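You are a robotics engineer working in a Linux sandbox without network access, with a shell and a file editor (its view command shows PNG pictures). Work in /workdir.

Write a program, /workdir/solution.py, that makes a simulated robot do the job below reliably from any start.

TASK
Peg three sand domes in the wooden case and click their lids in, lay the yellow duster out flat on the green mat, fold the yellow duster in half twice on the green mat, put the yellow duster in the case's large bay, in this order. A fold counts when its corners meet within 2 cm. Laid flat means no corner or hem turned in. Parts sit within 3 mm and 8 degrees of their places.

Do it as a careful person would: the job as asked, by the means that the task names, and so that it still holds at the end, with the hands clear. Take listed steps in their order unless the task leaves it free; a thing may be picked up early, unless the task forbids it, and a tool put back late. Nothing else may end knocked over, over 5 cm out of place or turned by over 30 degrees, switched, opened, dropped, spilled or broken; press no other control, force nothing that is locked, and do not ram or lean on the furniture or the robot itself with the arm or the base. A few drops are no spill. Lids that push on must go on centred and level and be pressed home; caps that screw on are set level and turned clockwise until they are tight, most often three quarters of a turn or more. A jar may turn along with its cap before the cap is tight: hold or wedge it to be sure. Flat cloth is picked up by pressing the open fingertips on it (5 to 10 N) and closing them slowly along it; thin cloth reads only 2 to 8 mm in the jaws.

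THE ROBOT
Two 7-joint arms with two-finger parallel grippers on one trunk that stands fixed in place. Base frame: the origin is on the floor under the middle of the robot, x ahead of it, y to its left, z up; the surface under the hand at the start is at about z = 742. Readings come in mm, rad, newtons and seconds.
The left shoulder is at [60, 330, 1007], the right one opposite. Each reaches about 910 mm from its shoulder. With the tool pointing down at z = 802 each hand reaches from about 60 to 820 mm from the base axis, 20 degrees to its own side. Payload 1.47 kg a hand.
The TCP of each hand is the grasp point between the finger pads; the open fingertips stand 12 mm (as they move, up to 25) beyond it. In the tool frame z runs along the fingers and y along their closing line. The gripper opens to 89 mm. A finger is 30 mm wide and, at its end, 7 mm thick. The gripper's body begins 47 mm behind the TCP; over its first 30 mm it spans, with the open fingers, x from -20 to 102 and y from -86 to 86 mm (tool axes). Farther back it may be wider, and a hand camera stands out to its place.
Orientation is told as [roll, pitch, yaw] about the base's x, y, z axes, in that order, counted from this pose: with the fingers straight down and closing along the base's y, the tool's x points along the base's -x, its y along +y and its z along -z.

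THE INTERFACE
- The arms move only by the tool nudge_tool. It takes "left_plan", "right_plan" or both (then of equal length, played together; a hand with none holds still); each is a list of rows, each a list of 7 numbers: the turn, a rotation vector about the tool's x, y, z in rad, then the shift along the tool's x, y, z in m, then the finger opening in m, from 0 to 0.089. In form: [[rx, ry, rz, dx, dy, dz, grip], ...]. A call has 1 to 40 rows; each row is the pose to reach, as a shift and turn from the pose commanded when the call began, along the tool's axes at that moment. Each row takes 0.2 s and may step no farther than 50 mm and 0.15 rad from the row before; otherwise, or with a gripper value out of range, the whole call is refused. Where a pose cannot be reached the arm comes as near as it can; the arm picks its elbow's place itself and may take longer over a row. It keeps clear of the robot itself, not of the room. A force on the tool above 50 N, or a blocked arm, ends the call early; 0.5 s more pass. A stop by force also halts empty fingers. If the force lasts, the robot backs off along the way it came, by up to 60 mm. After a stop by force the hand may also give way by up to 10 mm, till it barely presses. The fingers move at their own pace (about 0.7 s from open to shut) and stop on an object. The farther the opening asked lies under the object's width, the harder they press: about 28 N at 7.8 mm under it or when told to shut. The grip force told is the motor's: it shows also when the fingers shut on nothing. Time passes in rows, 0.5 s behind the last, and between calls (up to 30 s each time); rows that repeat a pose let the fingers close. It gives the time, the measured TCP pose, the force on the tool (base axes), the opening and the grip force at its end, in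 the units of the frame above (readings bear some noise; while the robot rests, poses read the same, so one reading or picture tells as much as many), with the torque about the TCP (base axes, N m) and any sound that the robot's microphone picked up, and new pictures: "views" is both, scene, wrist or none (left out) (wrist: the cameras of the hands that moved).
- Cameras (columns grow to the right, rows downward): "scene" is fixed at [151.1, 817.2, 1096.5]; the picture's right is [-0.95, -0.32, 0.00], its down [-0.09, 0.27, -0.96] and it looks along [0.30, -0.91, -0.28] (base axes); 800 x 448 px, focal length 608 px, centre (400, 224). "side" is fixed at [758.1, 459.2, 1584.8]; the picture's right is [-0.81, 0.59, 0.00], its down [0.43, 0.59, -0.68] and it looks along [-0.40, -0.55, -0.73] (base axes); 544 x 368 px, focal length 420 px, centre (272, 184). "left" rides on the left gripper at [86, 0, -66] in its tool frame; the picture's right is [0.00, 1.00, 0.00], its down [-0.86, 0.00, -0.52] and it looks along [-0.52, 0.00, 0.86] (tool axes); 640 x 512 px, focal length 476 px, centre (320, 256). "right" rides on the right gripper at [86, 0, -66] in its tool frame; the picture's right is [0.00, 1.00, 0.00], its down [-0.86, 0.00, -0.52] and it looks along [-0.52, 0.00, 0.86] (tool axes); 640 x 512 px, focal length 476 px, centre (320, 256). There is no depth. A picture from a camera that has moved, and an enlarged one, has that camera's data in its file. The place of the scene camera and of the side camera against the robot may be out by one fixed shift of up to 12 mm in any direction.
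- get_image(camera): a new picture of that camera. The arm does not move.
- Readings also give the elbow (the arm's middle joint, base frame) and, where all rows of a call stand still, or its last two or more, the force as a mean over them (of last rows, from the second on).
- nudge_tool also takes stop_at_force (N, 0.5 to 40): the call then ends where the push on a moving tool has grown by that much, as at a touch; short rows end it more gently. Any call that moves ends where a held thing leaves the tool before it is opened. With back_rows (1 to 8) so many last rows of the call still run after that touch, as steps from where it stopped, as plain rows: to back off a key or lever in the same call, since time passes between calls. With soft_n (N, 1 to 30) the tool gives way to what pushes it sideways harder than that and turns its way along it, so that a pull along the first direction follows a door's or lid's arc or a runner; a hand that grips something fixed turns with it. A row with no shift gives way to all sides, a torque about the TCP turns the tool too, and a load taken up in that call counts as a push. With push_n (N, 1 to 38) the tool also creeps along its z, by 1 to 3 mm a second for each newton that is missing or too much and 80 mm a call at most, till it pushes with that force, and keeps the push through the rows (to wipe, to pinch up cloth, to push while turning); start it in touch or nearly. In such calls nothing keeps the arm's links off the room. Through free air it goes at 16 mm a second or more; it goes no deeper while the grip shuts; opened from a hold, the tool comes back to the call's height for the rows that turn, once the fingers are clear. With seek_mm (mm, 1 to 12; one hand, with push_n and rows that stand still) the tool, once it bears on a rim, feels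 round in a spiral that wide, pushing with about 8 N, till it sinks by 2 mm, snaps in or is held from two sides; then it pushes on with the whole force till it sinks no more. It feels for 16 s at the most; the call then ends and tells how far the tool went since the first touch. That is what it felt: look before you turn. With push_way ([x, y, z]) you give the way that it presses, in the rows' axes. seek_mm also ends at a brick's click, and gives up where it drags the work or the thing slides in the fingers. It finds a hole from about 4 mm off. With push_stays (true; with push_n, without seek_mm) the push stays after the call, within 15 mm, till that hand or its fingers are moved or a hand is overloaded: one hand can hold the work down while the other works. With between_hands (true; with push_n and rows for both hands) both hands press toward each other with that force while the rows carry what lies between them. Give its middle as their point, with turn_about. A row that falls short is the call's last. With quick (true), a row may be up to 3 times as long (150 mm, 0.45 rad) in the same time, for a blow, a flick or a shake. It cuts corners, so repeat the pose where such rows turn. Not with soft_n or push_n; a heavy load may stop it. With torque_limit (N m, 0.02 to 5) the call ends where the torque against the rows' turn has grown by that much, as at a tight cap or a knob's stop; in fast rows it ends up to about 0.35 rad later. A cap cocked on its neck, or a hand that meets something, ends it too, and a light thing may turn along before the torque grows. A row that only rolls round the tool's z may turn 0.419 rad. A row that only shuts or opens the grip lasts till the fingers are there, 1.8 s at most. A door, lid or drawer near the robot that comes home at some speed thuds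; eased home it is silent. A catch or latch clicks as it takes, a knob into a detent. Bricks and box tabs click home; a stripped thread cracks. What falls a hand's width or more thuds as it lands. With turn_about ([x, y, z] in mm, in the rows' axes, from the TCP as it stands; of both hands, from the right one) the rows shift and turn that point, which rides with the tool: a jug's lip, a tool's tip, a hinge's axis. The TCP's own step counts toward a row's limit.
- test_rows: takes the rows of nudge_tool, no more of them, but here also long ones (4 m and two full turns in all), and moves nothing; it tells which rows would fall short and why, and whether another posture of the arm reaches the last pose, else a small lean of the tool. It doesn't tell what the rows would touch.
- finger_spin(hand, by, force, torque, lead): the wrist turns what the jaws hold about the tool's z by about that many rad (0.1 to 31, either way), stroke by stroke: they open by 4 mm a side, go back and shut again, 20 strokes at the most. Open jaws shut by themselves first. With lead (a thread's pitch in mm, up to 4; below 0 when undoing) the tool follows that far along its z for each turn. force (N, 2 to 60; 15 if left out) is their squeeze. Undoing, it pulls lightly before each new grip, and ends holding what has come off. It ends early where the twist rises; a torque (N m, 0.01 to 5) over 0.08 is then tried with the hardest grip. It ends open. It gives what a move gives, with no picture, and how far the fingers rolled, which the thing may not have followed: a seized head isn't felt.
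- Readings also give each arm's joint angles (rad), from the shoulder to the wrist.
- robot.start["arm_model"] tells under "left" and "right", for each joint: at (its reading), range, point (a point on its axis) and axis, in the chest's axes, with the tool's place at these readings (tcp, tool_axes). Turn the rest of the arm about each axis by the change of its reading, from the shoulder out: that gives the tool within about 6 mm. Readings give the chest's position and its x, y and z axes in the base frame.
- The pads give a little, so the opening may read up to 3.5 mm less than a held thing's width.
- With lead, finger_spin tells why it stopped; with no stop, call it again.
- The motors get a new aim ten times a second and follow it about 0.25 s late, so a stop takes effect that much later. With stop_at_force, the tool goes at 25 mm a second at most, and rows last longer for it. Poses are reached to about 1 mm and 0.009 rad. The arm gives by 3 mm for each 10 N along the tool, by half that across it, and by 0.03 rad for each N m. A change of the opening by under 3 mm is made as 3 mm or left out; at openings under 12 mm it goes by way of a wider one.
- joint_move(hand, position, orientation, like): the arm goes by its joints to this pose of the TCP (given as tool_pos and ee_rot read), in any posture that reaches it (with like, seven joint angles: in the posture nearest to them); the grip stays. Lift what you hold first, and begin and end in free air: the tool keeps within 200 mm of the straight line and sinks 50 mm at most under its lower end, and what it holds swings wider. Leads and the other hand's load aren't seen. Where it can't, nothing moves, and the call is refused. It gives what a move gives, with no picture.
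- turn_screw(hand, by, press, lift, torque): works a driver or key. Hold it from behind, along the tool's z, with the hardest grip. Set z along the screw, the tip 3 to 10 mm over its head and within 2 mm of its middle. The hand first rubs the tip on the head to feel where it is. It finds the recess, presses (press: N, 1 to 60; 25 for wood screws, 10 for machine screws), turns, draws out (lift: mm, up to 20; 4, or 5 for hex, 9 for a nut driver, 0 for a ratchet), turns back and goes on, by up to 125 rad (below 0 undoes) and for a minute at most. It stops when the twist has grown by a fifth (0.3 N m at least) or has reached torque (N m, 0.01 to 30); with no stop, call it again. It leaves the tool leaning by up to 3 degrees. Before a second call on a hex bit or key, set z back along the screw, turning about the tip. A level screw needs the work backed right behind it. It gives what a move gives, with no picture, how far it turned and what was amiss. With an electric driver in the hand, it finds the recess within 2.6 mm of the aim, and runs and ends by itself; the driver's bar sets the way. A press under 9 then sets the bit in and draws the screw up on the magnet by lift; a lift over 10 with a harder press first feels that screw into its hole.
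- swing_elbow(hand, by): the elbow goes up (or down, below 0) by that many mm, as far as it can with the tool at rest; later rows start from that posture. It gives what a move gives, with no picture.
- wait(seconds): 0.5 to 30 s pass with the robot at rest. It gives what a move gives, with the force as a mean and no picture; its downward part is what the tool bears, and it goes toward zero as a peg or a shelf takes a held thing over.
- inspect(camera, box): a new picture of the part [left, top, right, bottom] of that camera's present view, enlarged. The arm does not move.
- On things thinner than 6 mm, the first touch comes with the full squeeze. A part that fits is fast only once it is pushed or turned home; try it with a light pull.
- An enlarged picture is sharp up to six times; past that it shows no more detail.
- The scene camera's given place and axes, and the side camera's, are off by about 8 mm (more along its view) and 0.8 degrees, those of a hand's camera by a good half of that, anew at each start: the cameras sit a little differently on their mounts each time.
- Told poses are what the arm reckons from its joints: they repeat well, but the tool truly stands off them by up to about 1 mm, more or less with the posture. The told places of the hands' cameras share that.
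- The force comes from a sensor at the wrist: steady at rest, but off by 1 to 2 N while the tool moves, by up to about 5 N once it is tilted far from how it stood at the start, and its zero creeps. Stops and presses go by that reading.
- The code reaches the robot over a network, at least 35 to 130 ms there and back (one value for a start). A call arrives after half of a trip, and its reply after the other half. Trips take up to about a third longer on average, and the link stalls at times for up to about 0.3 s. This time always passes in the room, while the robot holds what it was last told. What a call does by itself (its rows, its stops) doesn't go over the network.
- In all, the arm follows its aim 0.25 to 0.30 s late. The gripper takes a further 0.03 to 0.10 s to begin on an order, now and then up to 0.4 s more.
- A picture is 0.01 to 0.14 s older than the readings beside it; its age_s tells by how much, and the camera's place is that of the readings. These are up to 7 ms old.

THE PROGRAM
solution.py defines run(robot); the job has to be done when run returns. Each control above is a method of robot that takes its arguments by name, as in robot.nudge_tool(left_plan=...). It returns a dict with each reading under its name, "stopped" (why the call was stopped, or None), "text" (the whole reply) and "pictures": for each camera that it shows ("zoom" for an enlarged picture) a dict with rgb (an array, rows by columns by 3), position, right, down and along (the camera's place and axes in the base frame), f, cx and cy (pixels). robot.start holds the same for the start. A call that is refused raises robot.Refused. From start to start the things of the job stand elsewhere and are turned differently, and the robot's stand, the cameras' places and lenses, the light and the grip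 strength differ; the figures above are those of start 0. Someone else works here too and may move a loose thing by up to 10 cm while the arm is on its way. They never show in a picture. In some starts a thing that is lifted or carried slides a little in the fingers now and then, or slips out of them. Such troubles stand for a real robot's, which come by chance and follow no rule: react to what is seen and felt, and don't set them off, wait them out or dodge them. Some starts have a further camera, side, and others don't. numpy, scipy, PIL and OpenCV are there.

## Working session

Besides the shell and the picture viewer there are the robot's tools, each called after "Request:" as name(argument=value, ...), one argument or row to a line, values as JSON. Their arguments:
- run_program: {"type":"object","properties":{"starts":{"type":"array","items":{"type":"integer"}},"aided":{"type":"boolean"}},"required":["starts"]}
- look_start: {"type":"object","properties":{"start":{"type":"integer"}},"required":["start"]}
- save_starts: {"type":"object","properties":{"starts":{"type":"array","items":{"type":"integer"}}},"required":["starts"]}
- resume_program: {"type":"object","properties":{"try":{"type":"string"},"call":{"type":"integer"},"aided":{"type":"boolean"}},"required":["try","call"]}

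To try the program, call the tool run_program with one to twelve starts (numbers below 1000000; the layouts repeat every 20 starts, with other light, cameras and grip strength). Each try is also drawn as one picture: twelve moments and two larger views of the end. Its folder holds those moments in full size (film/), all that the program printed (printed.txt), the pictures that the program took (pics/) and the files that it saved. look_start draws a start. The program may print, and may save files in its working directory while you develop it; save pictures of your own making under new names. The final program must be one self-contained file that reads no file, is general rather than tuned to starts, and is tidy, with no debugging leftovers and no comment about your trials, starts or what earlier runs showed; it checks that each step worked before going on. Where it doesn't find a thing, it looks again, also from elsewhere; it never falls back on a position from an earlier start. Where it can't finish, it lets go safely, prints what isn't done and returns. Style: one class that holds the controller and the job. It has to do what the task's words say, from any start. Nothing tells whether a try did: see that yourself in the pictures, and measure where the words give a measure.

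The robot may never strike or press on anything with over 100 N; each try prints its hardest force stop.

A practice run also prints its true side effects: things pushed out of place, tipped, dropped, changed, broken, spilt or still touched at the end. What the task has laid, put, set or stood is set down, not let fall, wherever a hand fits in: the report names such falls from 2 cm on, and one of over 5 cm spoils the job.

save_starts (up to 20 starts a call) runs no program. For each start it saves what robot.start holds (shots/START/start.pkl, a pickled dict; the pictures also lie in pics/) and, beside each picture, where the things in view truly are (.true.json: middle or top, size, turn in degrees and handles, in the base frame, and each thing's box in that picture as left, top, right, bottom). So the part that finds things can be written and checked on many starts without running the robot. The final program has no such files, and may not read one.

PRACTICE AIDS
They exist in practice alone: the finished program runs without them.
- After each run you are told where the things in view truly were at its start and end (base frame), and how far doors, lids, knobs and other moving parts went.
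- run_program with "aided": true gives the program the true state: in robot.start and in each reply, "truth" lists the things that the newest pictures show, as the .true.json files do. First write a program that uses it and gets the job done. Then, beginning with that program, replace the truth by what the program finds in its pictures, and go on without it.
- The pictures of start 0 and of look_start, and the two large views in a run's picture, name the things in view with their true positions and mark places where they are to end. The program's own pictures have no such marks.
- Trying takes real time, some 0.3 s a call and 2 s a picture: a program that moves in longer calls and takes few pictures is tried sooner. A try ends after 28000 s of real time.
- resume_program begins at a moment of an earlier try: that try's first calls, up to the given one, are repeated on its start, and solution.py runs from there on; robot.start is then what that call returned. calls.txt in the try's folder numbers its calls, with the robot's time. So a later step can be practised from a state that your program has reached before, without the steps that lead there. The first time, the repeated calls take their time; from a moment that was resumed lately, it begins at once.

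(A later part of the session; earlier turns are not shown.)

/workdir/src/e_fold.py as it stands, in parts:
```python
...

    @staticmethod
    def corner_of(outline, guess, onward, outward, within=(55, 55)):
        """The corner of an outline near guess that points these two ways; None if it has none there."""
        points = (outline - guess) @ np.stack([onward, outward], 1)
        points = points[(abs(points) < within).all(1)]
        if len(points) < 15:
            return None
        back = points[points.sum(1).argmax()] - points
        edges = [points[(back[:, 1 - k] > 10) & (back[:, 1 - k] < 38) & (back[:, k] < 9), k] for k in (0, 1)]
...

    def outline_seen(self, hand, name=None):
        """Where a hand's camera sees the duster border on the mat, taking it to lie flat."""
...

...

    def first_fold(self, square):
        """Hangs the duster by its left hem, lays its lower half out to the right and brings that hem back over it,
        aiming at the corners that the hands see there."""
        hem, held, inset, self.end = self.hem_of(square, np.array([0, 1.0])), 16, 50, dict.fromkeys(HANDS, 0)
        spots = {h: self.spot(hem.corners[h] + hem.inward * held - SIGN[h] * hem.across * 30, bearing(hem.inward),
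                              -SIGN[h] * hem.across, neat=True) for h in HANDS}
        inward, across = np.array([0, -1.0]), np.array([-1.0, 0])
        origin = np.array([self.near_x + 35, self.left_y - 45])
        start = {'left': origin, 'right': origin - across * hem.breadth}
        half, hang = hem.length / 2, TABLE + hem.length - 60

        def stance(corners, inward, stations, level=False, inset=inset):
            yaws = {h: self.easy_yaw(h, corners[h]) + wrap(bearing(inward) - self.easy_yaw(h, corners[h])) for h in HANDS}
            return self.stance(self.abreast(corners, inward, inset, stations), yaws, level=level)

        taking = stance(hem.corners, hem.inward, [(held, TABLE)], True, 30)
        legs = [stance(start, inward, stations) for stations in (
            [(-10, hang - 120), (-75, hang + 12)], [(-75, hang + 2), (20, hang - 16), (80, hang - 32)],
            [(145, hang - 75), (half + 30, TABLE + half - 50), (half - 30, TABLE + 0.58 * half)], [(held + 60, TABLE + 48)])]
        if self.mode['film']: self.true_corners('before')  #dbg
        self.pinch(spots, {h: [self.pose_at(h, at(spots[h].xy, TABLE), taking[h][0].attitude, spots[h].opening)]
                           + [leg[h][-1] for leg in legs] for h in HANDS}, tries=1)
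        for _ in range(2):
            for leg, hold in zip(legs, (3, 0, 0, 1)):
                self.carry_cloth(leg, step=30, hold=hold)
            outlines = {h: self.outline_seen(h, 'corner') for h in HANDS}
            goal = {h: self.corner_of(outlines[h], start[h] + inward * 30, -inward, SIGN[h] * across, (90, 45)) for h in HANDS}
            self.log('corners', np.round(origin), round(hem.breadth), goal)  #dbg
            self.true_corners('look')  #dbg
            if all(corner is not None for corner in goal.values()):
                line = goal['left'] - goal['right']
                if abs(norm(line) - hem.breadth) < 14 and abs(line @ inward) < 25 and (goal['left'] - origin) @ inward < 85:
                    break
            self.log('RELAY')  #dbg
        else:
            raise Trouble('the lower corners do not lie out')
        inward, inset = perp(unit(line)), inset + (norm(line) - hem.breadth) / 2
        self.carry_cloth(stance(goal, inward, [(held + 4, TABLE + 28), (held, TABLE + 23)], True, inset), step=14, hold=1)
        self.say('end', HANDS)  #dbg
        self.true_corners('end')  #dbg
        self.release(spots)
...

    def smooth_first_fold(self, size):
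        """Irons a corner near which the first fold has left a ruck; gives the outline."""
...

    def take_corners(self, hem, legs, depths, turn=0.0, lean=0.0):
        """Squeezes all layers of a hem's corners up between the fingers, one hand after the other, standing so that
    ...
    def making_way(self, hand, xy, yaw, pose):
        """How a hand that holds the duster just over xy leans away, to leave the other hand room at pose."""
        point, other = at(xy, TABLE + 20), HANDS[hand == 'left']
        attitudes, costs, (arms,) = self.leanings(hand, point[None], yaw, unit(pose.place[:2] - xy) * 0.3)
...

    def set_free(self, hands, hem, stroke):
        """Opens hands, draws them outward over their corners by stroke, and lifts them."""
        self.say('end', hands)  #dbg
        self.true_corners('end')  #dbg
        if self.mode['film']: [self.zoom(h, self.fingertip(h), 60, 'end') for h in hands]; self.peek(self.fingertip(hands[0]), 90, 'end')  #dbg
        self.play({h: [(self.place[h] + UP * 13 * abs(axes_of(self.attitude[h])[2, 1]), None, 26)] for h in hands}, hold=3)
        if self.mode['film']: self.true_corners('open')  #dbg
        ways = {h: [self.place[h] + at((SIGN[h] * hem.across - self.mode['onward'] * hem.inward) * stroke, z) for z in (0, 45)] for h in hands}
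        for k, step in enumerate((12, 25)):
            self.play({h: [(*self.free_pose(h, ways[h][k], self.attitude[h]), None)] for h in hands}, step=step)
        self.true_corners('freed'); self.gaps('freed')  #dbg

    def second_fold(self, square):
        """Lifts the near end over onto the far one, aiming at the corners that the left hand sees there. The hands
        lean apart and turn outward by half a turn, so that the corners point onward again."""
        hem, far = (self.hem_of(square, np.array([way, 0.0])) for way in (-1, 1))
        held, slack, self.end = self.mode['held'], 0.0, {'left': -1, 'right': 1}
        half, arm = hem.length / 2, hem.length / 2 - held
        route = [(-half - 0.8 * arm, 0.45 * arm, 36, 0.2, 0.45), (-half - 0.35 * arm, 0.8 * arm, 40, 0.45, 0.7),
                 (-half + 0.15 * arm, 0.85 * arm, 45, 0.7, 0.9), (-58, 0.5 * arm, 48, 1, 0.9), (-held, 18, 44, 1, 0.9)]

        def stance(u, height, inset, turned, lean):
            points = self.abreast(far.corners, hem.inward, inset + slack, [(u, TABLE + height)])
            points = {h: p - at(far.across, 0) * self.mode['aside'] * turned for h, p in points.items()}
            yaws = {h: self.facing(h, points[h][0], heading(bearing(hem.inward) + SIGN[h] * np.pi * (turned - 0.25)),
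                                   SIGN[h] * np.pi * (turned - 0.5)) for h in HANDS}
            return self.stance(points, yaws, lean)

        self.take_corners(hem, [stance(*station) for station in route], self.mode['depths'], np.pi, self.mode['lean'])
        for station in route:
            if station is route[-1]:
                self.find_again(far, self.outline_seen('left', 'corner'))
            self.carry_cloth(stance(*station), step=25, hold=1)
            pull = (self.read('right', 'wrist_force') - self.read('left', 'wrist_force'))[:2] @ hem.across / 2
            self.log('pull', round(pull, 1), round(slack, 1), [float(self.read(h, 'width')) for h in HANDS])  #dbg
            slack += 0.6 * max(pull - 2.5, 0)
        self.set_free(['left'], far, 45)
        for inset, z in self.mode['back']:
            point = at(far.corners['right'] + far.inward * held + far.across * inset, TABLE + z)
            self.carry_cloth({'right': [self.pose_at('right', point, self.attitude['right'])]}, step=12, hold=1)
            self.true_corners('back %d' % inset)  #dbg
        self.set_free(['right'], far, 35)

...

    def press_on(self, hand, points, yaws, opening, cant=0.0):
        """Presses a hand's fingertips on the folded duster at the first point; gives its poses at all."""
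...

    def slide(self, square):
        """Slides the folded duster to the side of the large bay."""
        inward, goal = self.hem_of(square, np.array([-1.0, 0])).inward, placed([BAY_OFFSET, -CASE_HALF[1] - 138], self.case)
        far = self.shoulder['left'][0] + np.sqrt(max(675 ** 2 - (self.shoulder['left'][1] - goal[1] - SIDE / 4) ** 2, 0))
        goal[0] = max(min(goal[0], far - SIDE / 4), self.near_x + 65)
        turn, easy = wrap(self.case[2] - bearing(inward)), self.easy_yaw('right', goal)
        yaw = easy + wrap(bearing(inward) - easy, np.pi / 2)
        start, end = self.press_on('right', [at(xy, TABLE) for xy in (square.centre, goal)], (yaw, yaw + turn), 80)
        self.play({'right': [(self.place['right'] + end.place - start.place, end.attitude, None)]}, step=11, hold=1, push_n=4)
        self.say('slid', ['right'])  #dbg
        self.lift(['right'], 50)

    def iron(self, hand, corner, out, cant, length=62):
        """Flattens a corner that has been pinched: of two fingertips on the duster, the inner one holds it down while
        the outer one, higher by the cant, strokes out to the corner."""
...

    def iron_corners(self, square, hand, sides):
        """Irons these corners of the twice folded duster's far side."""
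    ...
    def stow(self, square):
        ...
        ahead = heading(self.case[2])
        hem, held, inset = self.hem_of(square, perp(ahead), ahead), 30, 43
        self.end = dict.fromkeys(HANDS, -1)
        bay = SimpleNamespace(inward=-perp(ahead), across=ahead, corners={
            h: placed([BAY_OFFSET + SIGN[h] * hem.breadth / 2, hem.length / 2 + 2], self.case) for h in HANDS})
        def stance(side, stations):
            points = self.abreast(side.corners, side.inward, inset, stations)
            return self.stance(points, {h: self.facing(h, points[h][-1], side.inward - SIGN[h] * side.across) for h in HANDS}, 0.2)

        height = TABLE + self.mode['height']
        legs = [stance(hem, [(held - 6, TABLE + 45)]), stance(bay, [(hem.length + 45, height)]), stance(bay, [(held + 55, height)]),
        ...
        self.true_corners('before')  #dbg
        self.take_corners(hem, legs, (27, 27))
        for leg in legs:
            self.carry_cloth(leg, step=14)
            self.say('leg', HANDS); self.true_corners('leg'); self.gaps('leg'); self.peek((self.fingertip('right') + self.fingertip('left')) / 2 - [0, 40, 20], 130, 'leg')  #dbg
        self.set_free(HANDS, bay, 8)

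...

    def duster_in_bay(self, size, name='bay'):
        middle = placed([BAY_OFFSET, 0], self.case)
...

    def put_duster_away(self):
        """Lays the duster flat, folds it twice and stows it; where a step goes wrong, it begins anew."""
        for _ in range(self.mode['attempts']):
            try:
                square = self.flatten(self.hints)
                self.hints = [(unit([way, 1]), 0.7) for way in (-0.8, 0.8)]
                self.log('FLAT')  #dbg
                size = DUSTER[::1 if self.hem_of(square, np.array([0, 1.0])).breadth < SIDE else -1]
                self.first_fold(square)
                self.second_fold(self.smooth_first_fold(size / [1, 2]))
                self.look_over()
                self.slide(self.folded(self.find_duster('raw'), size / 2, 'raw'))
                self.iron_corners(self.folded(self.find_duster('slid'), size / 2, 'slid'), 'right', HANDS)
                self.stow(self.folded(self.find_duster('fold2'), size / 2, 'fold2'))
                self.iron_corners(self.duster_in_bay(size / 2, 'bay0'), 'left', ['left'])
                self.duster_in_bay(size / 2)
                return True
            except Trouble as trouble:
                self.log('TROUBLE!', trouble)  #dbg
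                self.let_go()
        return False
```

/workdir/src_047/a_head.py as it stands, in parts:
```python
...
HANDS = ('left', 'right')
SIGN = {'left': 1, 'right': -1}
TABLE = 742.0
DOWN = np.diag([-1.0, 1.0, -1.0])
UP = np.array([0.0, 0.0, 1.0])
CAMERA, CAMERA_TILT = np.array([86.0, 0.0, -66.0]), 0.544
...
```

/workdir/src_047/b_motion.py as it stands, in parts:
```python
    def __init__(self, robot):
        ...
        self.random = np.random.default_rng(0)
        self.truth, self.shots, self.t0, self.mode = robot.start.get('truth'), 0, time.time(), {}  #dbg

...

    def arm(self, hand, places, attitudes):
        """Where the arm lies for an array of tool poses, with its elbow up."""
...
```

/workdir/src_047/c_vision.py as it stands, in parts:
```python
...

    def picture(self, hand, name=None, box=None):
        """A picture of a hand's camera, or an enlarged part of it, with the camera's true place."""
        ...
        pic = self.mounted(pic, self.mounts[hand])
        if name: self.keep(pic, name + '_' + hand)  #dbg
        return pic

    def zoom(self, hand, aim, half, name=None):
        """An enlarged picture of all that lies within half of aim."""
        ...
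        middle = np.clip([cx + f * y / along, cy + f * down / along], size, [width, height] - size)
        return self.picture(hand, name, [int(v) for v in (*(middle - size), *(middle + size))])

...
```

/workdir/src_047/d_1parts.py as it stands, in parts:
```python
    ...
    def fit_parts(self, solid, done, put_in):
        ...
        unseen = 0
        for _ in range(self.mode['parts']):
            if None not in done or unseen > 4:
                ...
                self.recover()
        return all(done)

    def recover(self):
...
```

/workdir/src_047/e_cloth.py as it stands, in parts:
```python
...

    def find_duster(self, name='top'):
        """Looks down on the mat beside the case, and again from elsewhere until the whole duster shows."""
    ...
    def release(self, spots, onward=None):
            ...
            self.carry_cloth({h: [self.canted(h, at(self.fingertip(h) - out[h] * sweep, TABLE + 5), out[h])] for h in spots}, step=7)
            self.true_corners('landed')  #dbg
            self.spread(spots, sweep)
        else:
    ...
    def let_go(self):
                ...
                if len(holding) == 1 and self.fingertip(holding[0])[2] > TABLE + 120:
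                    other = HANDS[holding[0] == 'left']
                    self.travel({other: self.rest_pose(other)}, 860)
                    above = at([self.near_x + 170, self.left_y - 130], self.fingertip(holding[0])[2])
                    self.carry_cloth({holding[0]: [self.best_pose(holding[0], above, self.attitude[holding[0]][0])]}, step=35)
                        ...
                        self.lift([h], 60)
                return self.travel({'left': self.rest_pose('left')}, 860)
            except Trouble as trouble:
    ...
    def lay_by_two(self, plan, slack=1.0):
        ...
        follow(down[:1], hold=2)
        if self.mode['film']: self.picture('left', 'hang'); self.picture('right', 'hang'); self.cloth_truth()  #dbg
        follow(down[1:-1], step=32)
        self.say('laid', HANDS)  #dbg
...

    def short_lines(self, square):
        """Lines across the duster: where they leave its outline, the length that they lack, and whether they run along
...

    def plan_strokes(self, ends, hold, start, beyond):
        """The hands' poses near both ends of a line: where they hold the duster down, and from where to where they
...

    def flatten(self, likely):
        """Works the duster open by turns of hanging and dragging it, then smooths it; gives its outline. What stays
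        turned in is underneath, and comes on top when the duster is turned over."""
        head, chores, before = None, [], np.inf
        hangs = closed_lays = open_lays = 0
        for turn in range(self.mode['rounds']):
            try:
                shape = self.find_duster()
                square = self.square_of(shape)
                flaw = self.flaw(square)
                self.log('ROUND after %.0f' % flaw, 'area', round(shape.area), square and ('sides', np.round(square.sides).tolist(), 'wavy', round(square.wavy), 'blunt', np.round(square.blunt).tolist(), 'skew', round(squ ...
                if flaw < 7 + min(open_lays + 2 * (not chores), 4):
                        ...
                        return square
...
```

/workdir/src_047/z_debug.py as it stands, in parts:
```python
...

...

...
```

View /workdir/tmp/a.png

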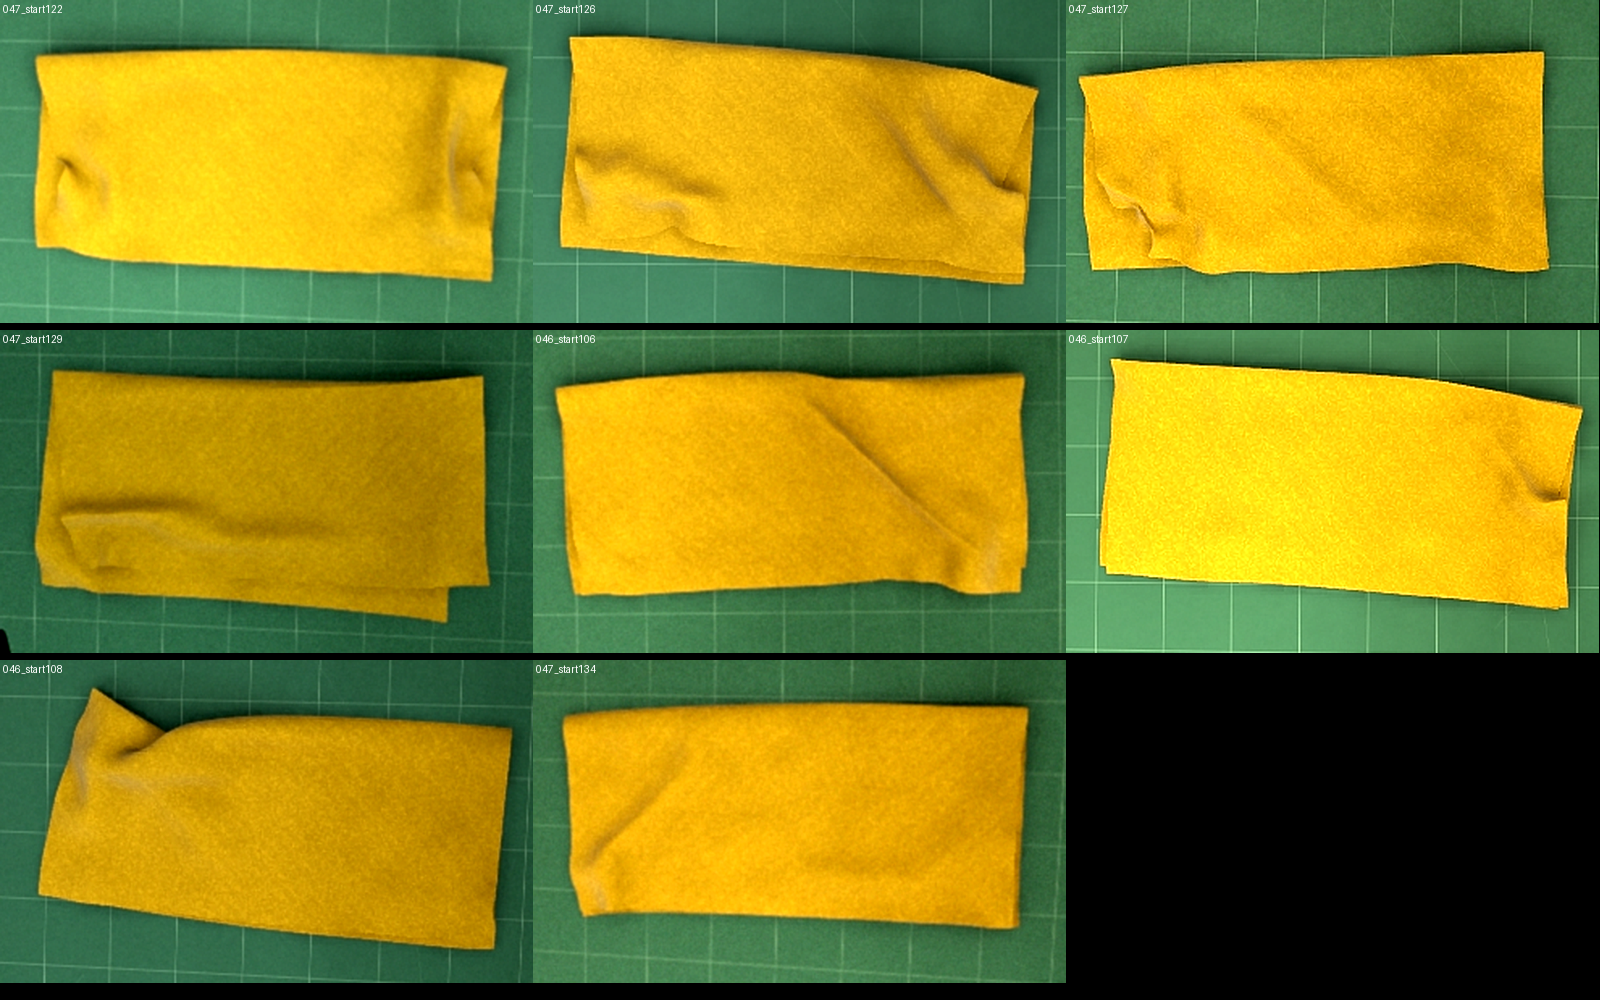

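```bash
cd /workdir; cp -r src src_051; cat > tools/e52.py <<'E'
from ed import *
import re
# ---- picture names come from the call stack
for f in ('c_vision.py', 'd_0survey.py', 'd_1parts.py', 'e_cloth.py', 'e_fold.py'):
    p = '/workdir/src/' + f; out = []
    for l in open(p).read().split('\n'):
        if not l.endswith('#dbg'):
            l = re.sub(r"(self\.picture\((?:h|hand|'left'|'right')), (?:'\w+'|name|solid\.kind \+ '\w+')\)", r'\1)', l)
            l = re.sub(r", (?:held\.solid|solid|target)\.kind \+ '\w+'\)", ')', l)
            l = re.sub(r", '(?:domeseat|lidseat|corner|astride)'\)", ')', l)
        out.append(l)
    open(p, 'w').write('\n'.join(out))
sub('c_vision.py', "def picture(self, hand, name=None, box=None):", "def picture(self, hand, box=None):")
sub('c_vision.py', "        if name: self.keep(pic, name + '_' + hand)  #dbg", "        self.keep(pic, hand)  #dbg")
sub('c_vision.py', "def zoom(self, hand, aim, half, name=None):", "def zoom(self, hand, aim, half):")
sub('c_vision.py', "self.picture(hand, name, [int", "self.picture(hand, [int")
sub('e_cloth.py', "def find_duster(self, name='top'):", "def find_duster(self):")
sub('e_fold.py', "def outline_seen(self, hand, name=None):", "def outline_seen(self, hand):")
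sub('b_motion.py', "        self.truth, self.shots, self.t0, self.mode = robot.start.get('truth'), 0, time.time(), {}  #dbg",
    "        self.truth, self.shots, self.t0, self.mode, self.tag = robot.start.get('truth'), 0, time.time(), dict(self.MODE), ''  #dbg") if 'self.truth, self.shots' in open('/workdir/src/b_motion.py').read() else None
E
cat src/b_job.py src/a_solid.py; grep -n "self.truth, self.shots" src/*.py | cut -c1-60; cat src/c_fit.py | grep -n "dbg\|picture\|zoom"
```

```text
class Job:
    """The controller of both arms and the job that it does."""

def sphere_points(count):
    k = np.arange(count) + 0.5
    z = 1 - 2 * k / count
    return np.c_[np.sqrt(1 - z * z)[:, None] * heading(2.39996 * k).T, z]


def turned(kind, parts, rings, step, **handling):
    """A turned thing: convex parts as (radius, height) from its middle, its creases, and the spacing of the points
    that stand for its edges. For handling: its width in the jaws, their opening round it, how far below its middle
    the fingertips may go (best first), how far the hand may lean to put it in, and the height of its middle once
    it is in its place."""
    return SimpleNamespace(kind=kind, parts=[np.array(p, float) for p in parts], rings=rings, step=step, outlines={},
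                           radius=max(r for p in parts for r, _ in p), foot=-parts[0][0][1], **handling)


LID = turned('lid', [[(5.6, -6.75), (5.6, -0.25)], [(7.3, -0.25), (7.3, 0.3)], [(6.1, 0.3), (6.1, 1.6), (5.7, 2.4), (4.2, 3.1)]],
             [(5.6, -6.75), (7.3, -0.25), (7.3, 0.3), (6.1, 0.3)], 0.8,
             width=14.4, opening=22, depths=(3.7,), slant=0.23, seat=CASE_FLOOR + 36.3)
DOME = turned('dome', [[(22.6, -18), (22.4, -17), (20.5, -13.5)],
                       [(20.5, -13.5), (20.5, -3), (20.3, 1), (19.6, 5), (18.3, 9), (15.8, 13), (12.2, 16), (9, 18)]],
              [(8.3, 18), (6.35, 18)], 1.8, width=40.8, opening=52, depths=(9, 7, 5), slant=0.55, seat=CASE_FLOOR + 18)
PEG = turned('peg', [[(12.2, -7), (12.2, -0.6), (11.6, 0)]], [(11.6, 0)], 1.5)
AXES = sphere_points(360)
LID_HANDLE = 6.4


src/b_motion.py:19:        self.truth, self.shots, self.t0, 
2:    # ------------------------------------------------------------------ fitting turned things to pictures
32:        """A solid's edges as offsets from its middle, their pixels, and their normals in the picture."""
71:        """Draws a solid's pose onto the pictures' edges, from a pose that is right within give (mm) and tilt_give.
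```

```bash
cd /workdir; cat >> tools/e52.py <<'E'

# ---- flatten
for name in ('short_lines', 'plan_strokes', 'stroke', 'brush'):
    meth('e_cloth.py', name, '')
sub('e_cloth.py', "    def find_duster(self):", '''    def park(self, hand):
        if norm(self.place[hand] - self.rest_pose(hand)[0]) > 20:
            self.travel({hand: self.rest_pose(hand)}, 860)

    def find_duster(self):''')
sub('e_cloth.py', '''                    other = HANDS[holding[0] == 'left']
                    self.travel({other: self.rest_pose(other)}, 860)
''', '''                    self.park(OTHER[holding[0]])
''')
sub('e_cloth.py', "                return self.travel({'left': self.rest_pose('left')}, 860)", "                return self.park('left')")
sub('a_head.py', "SIGN = {'left': 1, 'right': -1}\n", "SIGN = {'left': 1, 'right': -1}\nOTHER = {'left': 'right', 'right': 'left'}\nTIME_LIMIT = 2700\n")
sub('e_cloth.py', "        if self.mode['film']: self.picture('left', 'hang'); self.picture('right', 'hang'); self.cloth_truth()  #dbg\n", "")
sub('e_cloth.py', "            self.true_corners('landed')  #dbg\n", "")
sub('e_cloth.py', '''    @staticmethod
    def flaw(square):''', '''    def press_on(self, hand, way, opening):
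        """Presses a hand's fingertips on the duster at the first pose of its way."""
        self.park(OTHER[hand])
        self.hover({hand: opening}, {hand: way}, 50)
        self.play({hand: [(way[0].place + UP * 12, way[0].attitude, None)]}, step=20)
        self.press([hand], 4)
        self.say('press', [hand])  #dbg

    def iron(self, corner, out, cant, length):
        """Flattens a corner: of two fingertips on the duster, the inner one holds it down while the outer one, higher
        by the cant, strokes out to the corner. Tells whether the corner was in reach."""
        out, self.end = unit(out), dict.fromkeys(HANDS, 0)
        floor = min(self.ground(corner - out * 60, 0), CASE_FLOOR)
        points, options = np.array([at(corner - out * (14 + length * s), floor) for s in (1, 0.5)]), []
        for h in HANDS:
            attitudes, costs, _ = self.leanings(h, points, self.yaw_along(h, corner, perp(out)), 0.0, True)
            options.append((costs[0] + norm(corner - self.fingertip(h)[:2]) / 5000, h, attitudes[0]))
        cost, hand, attitude = min(options, key=lambda option: option[0])
        self.log('iron', hand, np.round(corner), np.round(out, 2), cant, 'cost %.2f' % cost)  #dbg
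        if cost > 1.5:
            return False
        self.press_on(hand, [self.pose_at(hand, point, attitude + np.r_[0, out * cant], 12) for point in points], 12)
        self.work_fingers({hand: 12 + length}, {hand: at(out, 0) * length / 2}, 4)
        self.say('ironed', [hand])  #dbg
        self.lift([hand], 45)
        return True

    def smooth(self, square):
        """Irons the corner that is turned in the most or has the most rucks near it; tells whether there was one."""
        rucks = [square.rucks[norm(square.rucks - corner) < 110] for corner in square.corners]
        needs = 40 * np.maximum(square.blunt - 7.5, 0) + list(map(len, rucks))
        k = needs.argmax()
        corner = square.corners[k]
        out = unit(corner - square.corners[[k - 1, k - 3]]).sum(0) / 2
        if len(rucks[k]) > 15 and square.blunt[k] < 12:
            out = out + unit(corner - np.median(rucks[k], 0))
        self.log('SMOOTH', np.round(needs), np.round(square.blunt))  #dbg
        return needs[k] > 15 and self.iron(corner, out, self.mode['smooth'], 76)

    def look_in_case(self):
        """Looks down on the case's large bay; gives the duster's outline."""
        pose = self.view_pose('left', at(placed([BAY_OFFSET, 0], self.case), TABLE), 400, -1.5 * np.pi)
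        self.travel({'left': (*pose, 89), 'right': self.rest_pose('right')}, 860)
        pic = self.picture('left')
        self.case = self.refine_box(pic, CASE_HALF, CASE_TOP, self.case)
        return self.duster_shape(pic, CASE_FLOOR + 6)

    def fetch_back(self, shape):
        """Takes the duster out of the case and lays it on the mat."""
        centre = local((self.look_in_case() or shape).centre, self.case)
        xy = placed(np.clip(centre - [BAY_OFFSET, 0], -50, 50) + [BAY_OFFSET, 0], self.case)
        spot = self.spot(xy, self.case[2], perp(heading(self.case[2])), play=1.57)
        poses = self.pinch_poses('left', spot)
        if not poses:
            raise Trouble('the duster is out of reach')
        self.pinch({'left': spot}, {'left': poses[:1]})
        self.carry_cloth({'left': [self.best_pose('left', at(xy, TABLE + 400), poses[0].attitude[0])]}, step=35)
        self.let_go()

    @staticmethod
    def flaw(square):''')
meth('e_cloth.py', 'flatten', '''
    def flatten(self, likely):
        """Works the duster open by turns of hanging and dragging it, then smooths it; gives its outline. A corner
        that stays turned in is underneath, and comes on top when the duster is turned over."""
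        head, chores = None, []
        hangs = closed_lays = open_lays = 0
        while self.reply['t'] < TIME_LIMIT:
            try:
                self.tag = 'top'  #dbg
                shape = self.find_duster()
                square = self.square_of(shape)
                flaw = self.flaw(square)
                self.log('ROUND after %.0f' % flaw, 'area', round(shape.area), square and ('sides', np.round(square.sides).tolist(), 'wavy', round(square.wavy), 'blunt', np.round(square.blunt).tolist(), 'skew', round(square.skew), 'rucks', len(square.rucks)))  #dbg
                if self.ground(shape.centre, 0) > TABLE:
                    self.log('DO fetch')  #dbg
                    self.fetch_back(shape)
                    head, likely, chores = None, [], []
                    continue
                done = False
                while chores and 8 < flaw < 65 and not done:
                    chore = chores.pop(0)
                    done = self.smooth(square) if chore == 'smooth' else (chore > 0 or flaw < 25) and self.pull_hem(square, chore)
                if done:
                    self.log('DO', chore)  #dbg
                    continue
                if flaw < 11 + min(open_lays, 2) and square.blunt.max() < 10:
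                    if square.centre[0] < self.near_x + 205 or not self.pull_hem(square, -1):
                        return square
                    self.log('DO nearer')  #dbg
                    continue
                closed_lays = 0 if shape.area > 0.7 * DUSTER.prod() else closed_lays
                open_lays = open_lays + 1 if flaw < 45 else 0
                if head is not None:
                    plan, slack = self.plan_ends(shape, head), 25
                else:
                    over = open_lays % 4 == 3 and square.blunt.max() > 12
                    plan, slack = self.plan_hem(shape, likely, over) if closed_lays < 2 else None, 4
                self.log('DO', 'one' if plan is None else 'hem%+d' % plan.lay.drag[0] + ' over' * bool(plan.lay.tip) if head is None else 'ends')  #dbg
                hem, head, likely, chores = head is None, None, [], []
                if plan:
                    closed_lays += hem
                    self.lay_by_two(plan, slack)
                    likely, chores = plan.likely, ['smooth'] if plan.lay.tip else [1, 'smooth', 'smooth', -1]
                else:
                    hangs, closed_lays = hangs + 1, 0
                    head = next((end for end in map(self.lay_by_one, self.single_spots(shape, hangs % 2 == 0)) if end is not None), None)
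            except Trouble as trouble:
                self.log('TROUBLE', trouble)  #dbg
                self.let_go()
        raise Trouble('the duster does not come flat')
''')
sub('b_motion.py', '''    def arm(self, hand, places, attitudes):''', '''    def yaw_along(self, hand, place, way, period=np.pi):
        """The easiest yaw that lies along this way, give or take whole periods."""
        easy = self.easy_yaw(hand, place)
        return easy + wrap(bearing(way) - easy, period)

    def arm(self, hand, places, attitudes):''')

# ---- folds
meth('e_fold.py', 'astride', '''
    def astride(self, hand, corner, into, depth, bias):
        """The pose with a fingertip on either side of a corner, as nearly upright as the arm allows."""
        yaw, opening = self.facing(hand, corner, into, bias), min(2 * depth + 26, 88)
        attitudes = np.c_[np.full(17, yaw), np.outer(np.linspace(0.08, 0.76, 17), self.end[hand] * heading(yaw))]
        places = self.pose_at(hand, at(corner + into * depth, TABLE), attitudes, opening).place
        lack = self.misfit(hand, places, attitudes)
        k = np.argmin(lack + np.arange(17))
        self.log('astride', hand, np.round(attitudes[k], 2), round(lack[k]))  #dbg
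        if lack[k] > 12:
            raise Trouble('a corner is out of reach')
        return SimpleNamespace(place=places[k], attitude=attitudes[k], opening=opening)
''')
meth('e_fold.py', 'abreast', '''
    @staticmethod
    def abreast(corners, inward, insets, stations):
        """Both hands' points, each inset from its corner, at stations given as (how far inward, how high)."""
        across = unit(corners['left'] - corners['right'])
        return {h: np.array([at(corners[h] - SIGN[h] * across * inset + inward * u, z) for u, z in stations])
                for h, inset in zip(HANDS, insets)}
''')
meth('e_fold.py', 'first_fold', '''
    def first_fold(self, square):
        """Hangs the duster by its left hem, lays its lower half out to the right and brings that hem back over it,
        aiming at the corners that the hands see there."""
        hem, held, self.end = self.hem_of(square, np.array([0, 1.0])), 16, dict.fromkeys(HANDS, 0)
        spots = {h: self.spot(hem.corners[h] + hem.inward * held - SIGN[h] * hem.across * 30, bearing(hem.inward),
                              -SIGN[h] * hem.across, neat=True) for h in HANDS}
        inward, across = np.array([0, -1.0]), np.array([-1.0, 0])
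        origin = np.array([self.near_x + 35, self.left_y - 45])
        start = {'left': origin, 'right': origin - across * hem.breadth}
        half, hang = hem.length / 2, TABLE + hem.length - 60
        route = [[(-10, hang - 120), (-75, hang + 12)], [(-75, hang + 2), (20, hang - 16), (80, hang - 32)],
                 [(145, hang - 75), (half + 30, TABLE + half - 50), (half - 30, TABLE + 0.58 * half)], [(held + 60, TABLE + 48)]]

        def stance(corners, inward, stations, level=False, extra=0.0):
            insets = [spots[h].opening + 10 + extra for h in HANDS]
            return self.stance(self.abreast(corners, inward, insets, stations),
                               {h: self.yaw_along(h, corners[h], inward, 2 * np.pi) for h in HANDS}, level=level)

        taking = stance(hem.corners, hem.inward, [(held, TABLE)], True, -20)
        legs = [stance(start, inward, stations) for stations in route]
        self.pinch(spots, {h: [self.pose_at(h, at(spots[h].xy, TABLE), taking[h][0].attitude, spots[h].opening)]
                           + [leg[h][-1] for leg in legs] for h in HANDS}, tries=2)
        for _ in range(2):
            for stations, hold in zip(route, (3, 0, 0, 1)):
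                self.carry_cloth(stance(start, inward, stations), step=30, hold=hold)
            goal = {h: self.corner_of(self.outline_seen(h), start[h] + inward * 30, -inward, SIGN[h] * across, (95, 60)) for h in HANDS}
            self.log('corners', np.round(origin), round(hem.breadth), goal)  #dbg
            self.true_corners('look')  #dbg
            if all(corner is not None for corner in goal.values()):
                line = goal['left'] - goal['right']
                if abs(norm(line) - hem.breadth) < 15 and abs(line @ inward) < 45 and (goal['left'] - origin) @ inward < 85:
                    break
            self.log('RELAY')  #dbg
        else:
            raise Trouble('the lower corners do not lie out')
        goal = {h: corner - 2 * across for h, corner in goal.items()}
        self.carry_cloth(stance(goal, perp(unit(line)), [(held + 4, TABLE + 28), (held, TABLE + 23)], True, (norm(line) - hem.breadth) / 2),
                         step=14, hold=1)
        self.say('end', HANDS)  #dbg
        self.true_corners('end')  #dbg
        self.release(spots)
        self.true_corners('released'); self.gaps('released')  #dbg
''')
meth('e_fold.py', 'smooth_first_fold', '''
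    def finish_fold(self, size, allowed):
        """Looks at a fold and irons out its rucks; gives its outline if the corners meet."""
        for attempt in range(3):
            square = self.folded(self.find_duster(), size, 2.5 * allowed)
            if attempt == 2 or not self.smooth(square):
                break
        if square.off > allowed:
            raise Trouble("the duster's corners do not meet")
        return square
''')
meth('e_fold.py', 'take_corners', '''
    def take_corners(self, hem, legs, depths, turn=0.0):
        """Squeezes all layers of a hem's corners up between the fingers, one hand after the other, standing so that
        they can follow these legs and turn outward by so much."""
        into = {h: unit(hem.inward - SIGN[h] * hem.across) for h in HANDS}
        self.park('right')
        for h, least in zip(HANDS, depths):
            corner = hem.corners[h]
            for depth in least + np.array([0, 4, 8]):
                way = [self.astride(h, corner, into[h], depth, -SIGN[h] * turn / 2)]
                if h == 'left':
                    other = self.astride('right', hem.corners['right'], into['right'], depths[1], turn / 2)
                    way.append(self.making_way(h, corner + into[h] * (depth + 14) - hem.across * 10, way[0].attitude[0], other))
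                self.hover({h: way[0].opening}, {h: way + [leg[h][-1] for leg in legs]}, 35)
                seen = self.corner_of(self.outline_seen(h), corner, -hem.inward, SIGN[h] * hem.across, (40, 40))
                self.log('corner', h, depth, np.round(corner), None if seen is None else np.round(seen))  #dbg
                if seen is not None:
                    for pose in way:
                        pose.place = pose.place + at(seen - corner, 0)
                    corner = seen
                self.gather({h: way[0]}, {h: way[0].opening}, {h: at(into[h], 0) / 4}, 8)
                self.true_corners('pinched'); self.zoom(h, self.fingertip(h), 50)  #dbg
                if self.read(h, 'width') > 1.6:
                    break
                self.log('MISS astride', h, self.read(h, 'width'))  #dbg
            else:
                raise Trouble('a corner was missed')
            if way[1:]:
                self.carry_cloth({h: way[1:]})
''')
sub('e_fold.py', "point, other = at(xy, TABLE + 20), HANDS[hand == 'left']", "point, other = at(xy, TABLE + 20), OTHER[hand]")
meth('e_fold.py', 'set_free', '''
    def set_free(self, hands, hem, stroke):
        """Opens hands, draws them outward over their corners by stroke, and lifts them."""
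        self.say('end', hands)  #dbg
        self.true_corners('end')  #dbg
        self.play({h: [(self.place[h] + UP * 13 * abs(axes_of(self.attitude[h])[2, 1]), None, 26)] for h in hands}, hold=3)
        ways = {h: [self.place[h] + at((SIGN[h] * hem.across - hem.inward / 4) * stroke, z) for z in (0, 45)] for h in hands}
        for k, step in enumerate((12, 25)):
            self.play({h: [(*self.free_pose(h, ways[h][k], self.attitude[h]), None)] for h in hands}, step=step)
        self.true_corners('freed'); self.gaps('freed'); self.zoom(hands[0], at(hem.corners['left'], TABLE), 60)  #dbg
''')
meth('e_fold.py', 'second_fold', '''
    def second_fold(self, square):
        """Lifts the near end over onto the far one, aiming at the corners that the left hand sees there. The hands
        lean apart and turn outward by half a turn, so that the corners point onward again. The left hand lets go
        a little beyond its corner, and the right one draws the upper half back into line."""
        hem, far = (self.hem_of(square, np.array([way, 0.0])) for way in (-1, 1))
        held, slack, self.end = 27, 0.0, {'left': -1, 'right': 1}
        half, arm = hem.length / 2, hem.length / 2 - held
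        route = [(-half - 0.8 * arm, 0.45 * arm, 36, 0.2, 0.45), (-half - 0.35 * arm, 0.8 * arm, 40, 0.45, 0.7),
                 (-half + 0.15 * arm, 0.85 * arm, 45, 0.7, 0.9), (-58, 0.5 * arm, 48, 1, 0.9), (-held, 18, 44, 1, 0.9)]

        def stance(u, height, inset, turned, lean):
            points = self.abreast(far.corners, hem.inward, inset + slack + np.array([-12, 12]) * turned, [(u, TABLE + height)])
            yaws = {h: self.facing(h, points[h][0], heading(bearing(hem.inward) + SIGN[h] * np.pi * (turned - 0.25)),
                                   SIGN[h] * np.pi * (turned - 0.5)) for h in HANDS}
            return self.stance(points, yaws, lean)

        self.take_corners(hem, [stance(*station) for station in route], (23, 18), np.pi)
        for station in route:
            if station is route[-1]:
                self.find_again(far, self.outline_seen('left'))
            self.carry_cloth(stance(*station), step=25, hold=1)
            pull = (self.read('right', 'wrist_force') - self.read('left', 'wrist_force'))[:2] @ hem.across / 2
            self.log('pull', round(pull, 1), round(slack, 1), [float(self.read(h, 'width')) for h in HANDS])  #dbg
            slack += 0.6 * max(pull - 2.5, 0)
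        self.set_free(['left'], far, 45)
        point = at(far.corners['right'] + far.inward * (held - 4) + far.across * (49 + slack), TABLE + 28)
        self.carry_cloth({'right': [self.pose_at('right', point, self.attitude['right'])]}, step=12, hold=1)
        self.set_free(['right'], far, 35)
''')
for name in ('press_on', 'iron'):
    meth('e_fold.py', name, '')
meth('e_fold.py', 'slide', '''
    def slide(self, square):
        """Slides the folded duster to the side of the large bay."""
        inward, goal = self.hem_of(square, np.array([-1.0, 0])).inward, placed([BAY_OFFSET, -CASE_HALF[1] - 138], self.case)
        far = self.shoulder['left'][0] + np.sqrt(max(675 ** 2 - (self.shoulder['left'][1] - goal[1] - SIDE / 4) ** 2, 0))
        goal[0] = max(min(goal[0], far - SIDE / 4), self.near_x + 65)
        yaw, self.end = self.yaw_along('right', goal, inward, np.pi / 2), {'right': 0}
        start, end = (self.pose_at('right', point, self.leanings('right', point[None], yaw + turn, 0.0, True)[0][0], 80)
                      for point, turn in ((at(square.centre, TABLE), 0), (at(goal, TABLE), wrap(self.case[2] - bearing(inward)))))
        self.press_on('right', [start, end], 80)
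        self.play({'right': [(self.place['right'] + end.place - start.place, end.attitude, None)]}, step=11, hold=1, push_n=4)
        self.say('slid', ['right'])  #dbg
        self.lift(['right'], 50)
''')
meth('e_fold.py', 'iron_corners', '''
    def iron_corners(self, square, sides):
        """Irons these corners of the twice folded duster's far side."""
        hem = self.hem_of(square, np.array([1.0, 0]))
        for side in sides:
            self.iron(hem.corners[side], SIGN[side] * hem.across - hem.inward, 0.05, 62)
''')
sub('e_fold.py', "hem, held, inset = self.hem_of(square, perp(ahead), ahead), 30, 43\n        self.end = dict.fromkeys(HANDS, -1)\n",
    "hem, held, self.end = self.hem_of(square, perp(ahead), ahead), 30, dict.fromkeys(HANDS, -1)\n")
sub('e_fold.py', "self.abreast(side.corners, side.inward, inset, stations)", "self.abreast(side.corners, side.inward, (43, 43), stations)")
sub('e_fold.py', "TABLE + self.mode['height']", "TABLE + 65")
sub('e_fold.py', "        self.true_corners('before')  #dbg\n        self.take_corners(hem, legs, (27, 27))", "        self.take_corners(hem, legs, (27, 27))")
sub('e_fold.py', "            self.say('leg', HANDS); self.true_corners('leg'); self.gaps('leg'); self.peek((self.fingertip('right') + self.fingertip('left')) / 2 - [0, 40, 20], 130, 'leg')  #dbg\n", "            self.say('leg', HANDS); self.true_corners('leg')  #dbg\n")
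meth('e_fold.py', 'folded', '''
    def folded(self, shape, size, allowed):
        """The folded duster's outline, with the mm by which it is off a rectangle of this size (along x, along y).
        Layers that do not meet would make it larger, lopsided or ragged."""
        square = shape and self.square_of(shape)
        if square is None:
            raise Trouble('the duster is not folded square')
        along_x = int(abs(unit(square.corners[1] - square.corners[0])[0]) < 0.7)
        over = np.array([square.sides[along_x::2], square.sides[1 - along_x::2]]) - size[:, None]
        square.off = max(square.wavy, square.blunt.max(), square.skew / 2, np.ptp(over, axis=1).max(), abs(over - 3).max() - 1)
        self.log('FOLDED', self.tag, 'off %.1f' % square.off, np.round(size), 'over', np.round(over).tolist(), 'wavy', round(square.wavy), 'blunt', np.round(square.blunt).tolist(), 'skew', round(square.skew), 'rucks', len(square.rucks)); self.gaps(self.tag)  #dbg
        if self.truth and self.tag in ('fold1', 'fold2', 'bay', 'bay0'): [self.zoom(HANDS[self.tag[:3] != 'bay'], at(c, TABLE), 45) for c in square.corners if norm(np.array(self.thing('yellow duster')['own_corners'])[:, :2] - c).min() < 40]  #dbg
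        if square.off > allowed:
            raise Trouble("the duster's corners do not meet")
        return square
''')
meth('e_fold.py', 'duster_in_bay', '''
    def duster_in_bay(self, size, allowed):
        square = self.folded(self.look_in_case(), size, allowed)
        self.log('in bay', np.round(abs(local(square.line, self.case) - [BAY_OFFSET, 0]).max(0)))  #dbg
        if abs(local(square.line, self.case) - [BAY_OFFSET, 0]).max() > BAY_HALF + 5:
            raise Trouble('the duster hangs over the rim of the bay')
        return square
''')
meth('e_fold.py', 'put_duster_away', '''
    def put_duster_away(self):
        """Lays the duster flat, folds it twice and stows it; where a step goes wrong, it begins anew."""
        likely = []
        while True:
            square = self.flatten(likely)
            likely = [(unit([way, 1]), 0.7) for way in (-0.8, 0.8)]
            size = DUSTER[::1 if self.hem_of(square, np.array([0, 1.0])).breadth < SIDE else -1]
            try:
                self.log('FLAT'); self.tag = 'fold1'  #dbg
                self.first_fold(square)
                square = self.finish_fold(size / [1, 2], self.mode['allow'][0])
                self.tag = 'raw'  #dbg
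                self.second_fold(square)
                likely = []
                self.look_over()
                self.slide(self.folded(self.find_duster(), size / 2, 40))
                self.tag = 'slid'  #dbg
                self.iron_corners(self.folded(self.find_duster(), size / 2, 40), HANDS)
                self.tag = 'fold2'  #dbg
                square = self.folded(self.find_duster(), size / 2, self.mode['allow'][1])
                self.tag = 'bay0'  #dbg
                self.stow(square)
                self.iron_corners(self.duster_in_bay(size / 2, 40), ['left'])
                self.tag = 'bay'  #dbg
                self.duster_in_bay(size / 2, self.mode['allow'][2])
                return
            except Trouble as trouble:
                self.log('TROUBLE!', trouble)  #dbg
                self.let_go()
''')

# ---- the whole job
sub('d_1parts.py', "for _ in range(self.mode['parts']):", "for _ in range(14):")
sub('d_1parts.py', "        return all(done)\n", "        if not all(done):\n            raise Trouble(f'{sum(map(bool, done))} of 3 {solid.kind}s are in place')\n")
open('/workdir/src/f_job.py', 'w').write('''
    # ------------------------------------------------------------------ the job

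    def work(self):
        """Takes the steps in their order, as far as they succeed, and ends with the hands clear."""
        steps = [('find the mat and the case', self.survey),
                 ('peg the domes', lambda: self.fit_parts(DOME, self.pegged, self.peg_dome)),
                 ('click the lids in', lambda: self.fit_parts(LID, self.lidded, self.click_lid)),
                 ('flatten, fold and stow the duster', self.put_duster_away)]
        for k, (_, step) in enumerate(steps):
            try:
                self.log('STEP', _)  #dbg
                step()
            except Trouble as trouble:
                print(f'Not done: {"; ".join(name for name, _ in steps[k:])} ({trouble}).')
                break
        else:
            print('Done: the domes are pegged, their lids are in, and the folded duster lies in the large bay.')
        if self.near_x is not None:
            with suppress(Trouble):
                self.travel({h: self.rest_pose(h) for h in HANDS}, 860)
''')
sub('b_motion.py', "robot.start.get('truth'), 0, time.time(), {}  #dbg", "robot.start.get('truth'), 0, time.time(), dict(self.MODE)  #dbg\n        self.tag = ''  #dbg") if "time.time(), {}" in open('/workdir/src/b_motion.py').read() else None
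s = open('/workdir/src/z_debug.py').read()
s = s[:s.index('    def fold_test')]
s = s.replace('''    def keep(self, pic, name):
        self.shots += 1
        name = 'p%02d_%s' % (self.shots, name)
''', '''    def keep(self, pic, hand):
        import sys
        f, zoom = sys._getframe(2), ''
        if f.f_code.co_name == 'zoom': f, zoom = f.f_back, 'z'
        while f.f_code.co_name in ('<listcomp>', '<dictcomp>', 'outline_seen'): f = f.f_back
        who = f.f_code.co_name
        if who == 'true_corners' or (self.tag == '' and not self.mode.get('all')): return
        self.shots += 1
        name = 'p%03d_%s%s_%s' % (self.shots, zoom, self.tag + ('' if who in ('find_duster', 'folded', 'look_in_case') else '-' + who), hand)
''')
s = s.replace('''    def true_corners(self, tag, name=None):
        self.picture('right', name)
        if name: self.picture('left', name)
''', '''    def true_corners(self, tag):
        if not self.truth: return
        self.picture('right')
        if not self.thing('yellow duster'): return
''')
open('/workdir/src/z_debug.py', 'w').write(s)
E
python3 tools/e52.py && sed -i 's/\$(ls e_\*.py)/$(ls e_*.py) f_job.py/' tools/build.sh && cat > src/x_res.py <<'E'

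    MODE = dict(state='046_start104', smooth=0.025, allow=(8.5, 20, 20))

    def test(self):
        self.setup(self.mode['state'])
        for h in HANDS: self.picture(h)
        self.tag = 'fold1'
        square = self.square_of(self.find_duster())
        size = DUSTER[::1 if self.hem_of(square, np.array([0, 1.0])).breadth < SIDE else -1]
        square = self.finish_fold(size / [1, 2], 8.5)
        self.tag = 'raw'
        self.second_fold(square)
        self.look_over()
        self.slide(self.folded(self.find_duster(), size / 2, 40))
        self.tag = 'slid'
        self.iron_corners(self.folded(self.find_duster(), size / 2, 40), HANDS)
        self.tag = 'fold2'
        square = self.folded(self.find_duster(), size / 2, 30)
        self.tag = 'bay0'
        self.stow(square)
        self.iron_corners(self.duster_in_bay(size / 2, 40), ['left'])
        self.tag = 'bay'
        self.duster_in_bay(size / 2, 40)
        self.tag = 'top'
        self.fetch_back(self.find_duster())
        self.find_duster()
E
grep -n "self.tag = ''\|self.truth, self" src/b_motion.py; tools/build.sh x_res.py; grep -n "self.mode\[" solution.py | cut -c1-120; grep -n "picture(\|zoom(" solution.py | grep -v "#dbg" | cut -c1-170; cat tools/rs.sh; cat tools/mockfold.py
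```

```text
19:        self.truth, self.shots, self.t0, self.mode, self.tag = robot.start.get('truth'), 0, time.time(), dict(self.MODE), ''  #dbg
1697:        return needs[k] > 15 and self.iron(corner, out, self.mode['smooth'], 76)
2084:                square = self.finish_fold(size / [1, 2], self.mode['allow'][0])
2093:                square = self.folded(self.find_duster(), size / 2, self.mode['allow'][1])
2098:                self.duster_in_bay(size / 2, self.mode['allow'][2])
2204:        self.setup(self.mode['state'])
478:    def picture(self, hand, box=None):
494:    def zoom(self, hand, aim, half):
501:        return self.picture(hand, [int(v) for v in (*(middle - size), *(middle + size))])
873:        pics = [self.picture(h) for h in HANDS]
878:        pics += [self.picture(h) for h in HANDS]
890:            pics += [self.picture(h) for h in HANDS]
902:            pic = self.picture('left')
966:        wide = self.picture('left')
970:        pics = [self.zoom('left', guess, 1.2 * solid.radius + reach)]
977:        pics.append(self.zoom('left', guess, 1.2 * solid.radius + 9))
1127:            pics = [self.zoom('left', centre, 1.2 * held.solid.radius + 5)]
1132:            seen = self.fit_upright(target, [self.zoom('left', place, 1.2 * target.radius + 9)], place, 7)
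1163:            pics.append(self.zoom('left', seat, 38))
1173:        pic = self.zoom('left', seat, 34)
1278:            shape = self.duster_shape(self.picture('right'))
1703:        pic = self.picture('left')
1792:        pic = self.picture(hand)
2186:        self.picture('right')
2205:        for h in HANDS: self.picture(h)
#!/bin/bash
d=$(ls -d /workdir/runs/* | tail -1); echo $d
grep -v "PIC\|press\|worked\|shut\|lifted\|elbow\|stance\|TRUE corners\|TRUE freed\|TRUE ironed\|joints off" $d/log.txt | cut -c1-200
import sys; sys.path[:0]=['/workdir','/workdir/tools']
from mock import *
import os; os.chdir('/workdir/tmp')
for k in map(int,sys.argv[1:]):
    m=Mock(k); j=Job(m); m.job=j; j.say=lambda *a:None; j.keep=lambda *a:None; j.cloth_truth=lambda:None; j.peek=lambda *a:None; j.thing0=j.thing; j.gaps=lambda *a:None; j.zoom=lambda *a:None; j.true_corners=lambda *a:None
    j.log=lambda *a,**k:(print(*a,**k) if a[0][:6] in os.environ.get('SHOW','astrid stance elbow MISS way').split() else None)
    c=j.thing('wooden case')['centre']; x0=max(c[0]-166,330+0.5*max(0,c[1]-70)); yl=c[1]-170; o=np.array([x0,yl])
    j.case=np.r_[c[:2],0.]; j.mat=j.case[:2]-[191,660]; j.wall=j.mat[1]-30; j.near_x=x0; j.left_y=yl
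    j.mode=dict(j.MODE,film=False,**eval(os.environ.get('M','{}'))); j.outline_seen=lambda *a:np.zeros((0,2))
    print('=====',k,c); j.posture('left',*j.rest_pose('left')[:2]); j.posture('right',*j.rest_pose('right')[:2]); t=time.time()
    dx=float(os.environ.get('DX',35))
    j.corner_of=lambda o,g,*a:g; j.lower_hem=lambda hem,o,i:(o,i)
    dy=float(os.environ.get('DY',75)); fx=float(os.environ.get('FX',0))
    xx=max(min(c[0]-43,60+np.sqrt(675**2-(330-yl+20)**2)-160),x0+35)
    m.polys=[rect(o+[fx+156,-187],0,312,330),rect(o+[dx+156,-dy-83],0,312,165),*[rect(np.array([xx+80,yl-20-82]),0,160,165)]*2,*[rect(j.case[:2]+[37,0],0,160,165)]*2]
    j.thing=lambda n:dict(own_corners=np.zeros((4,3))); j.look_over=lambda:None; j.refine_box=lambda p,h,t,c:c
    print(j.put_duster_away(),'cpu',time.time()-t,'margin',m.marg)
```

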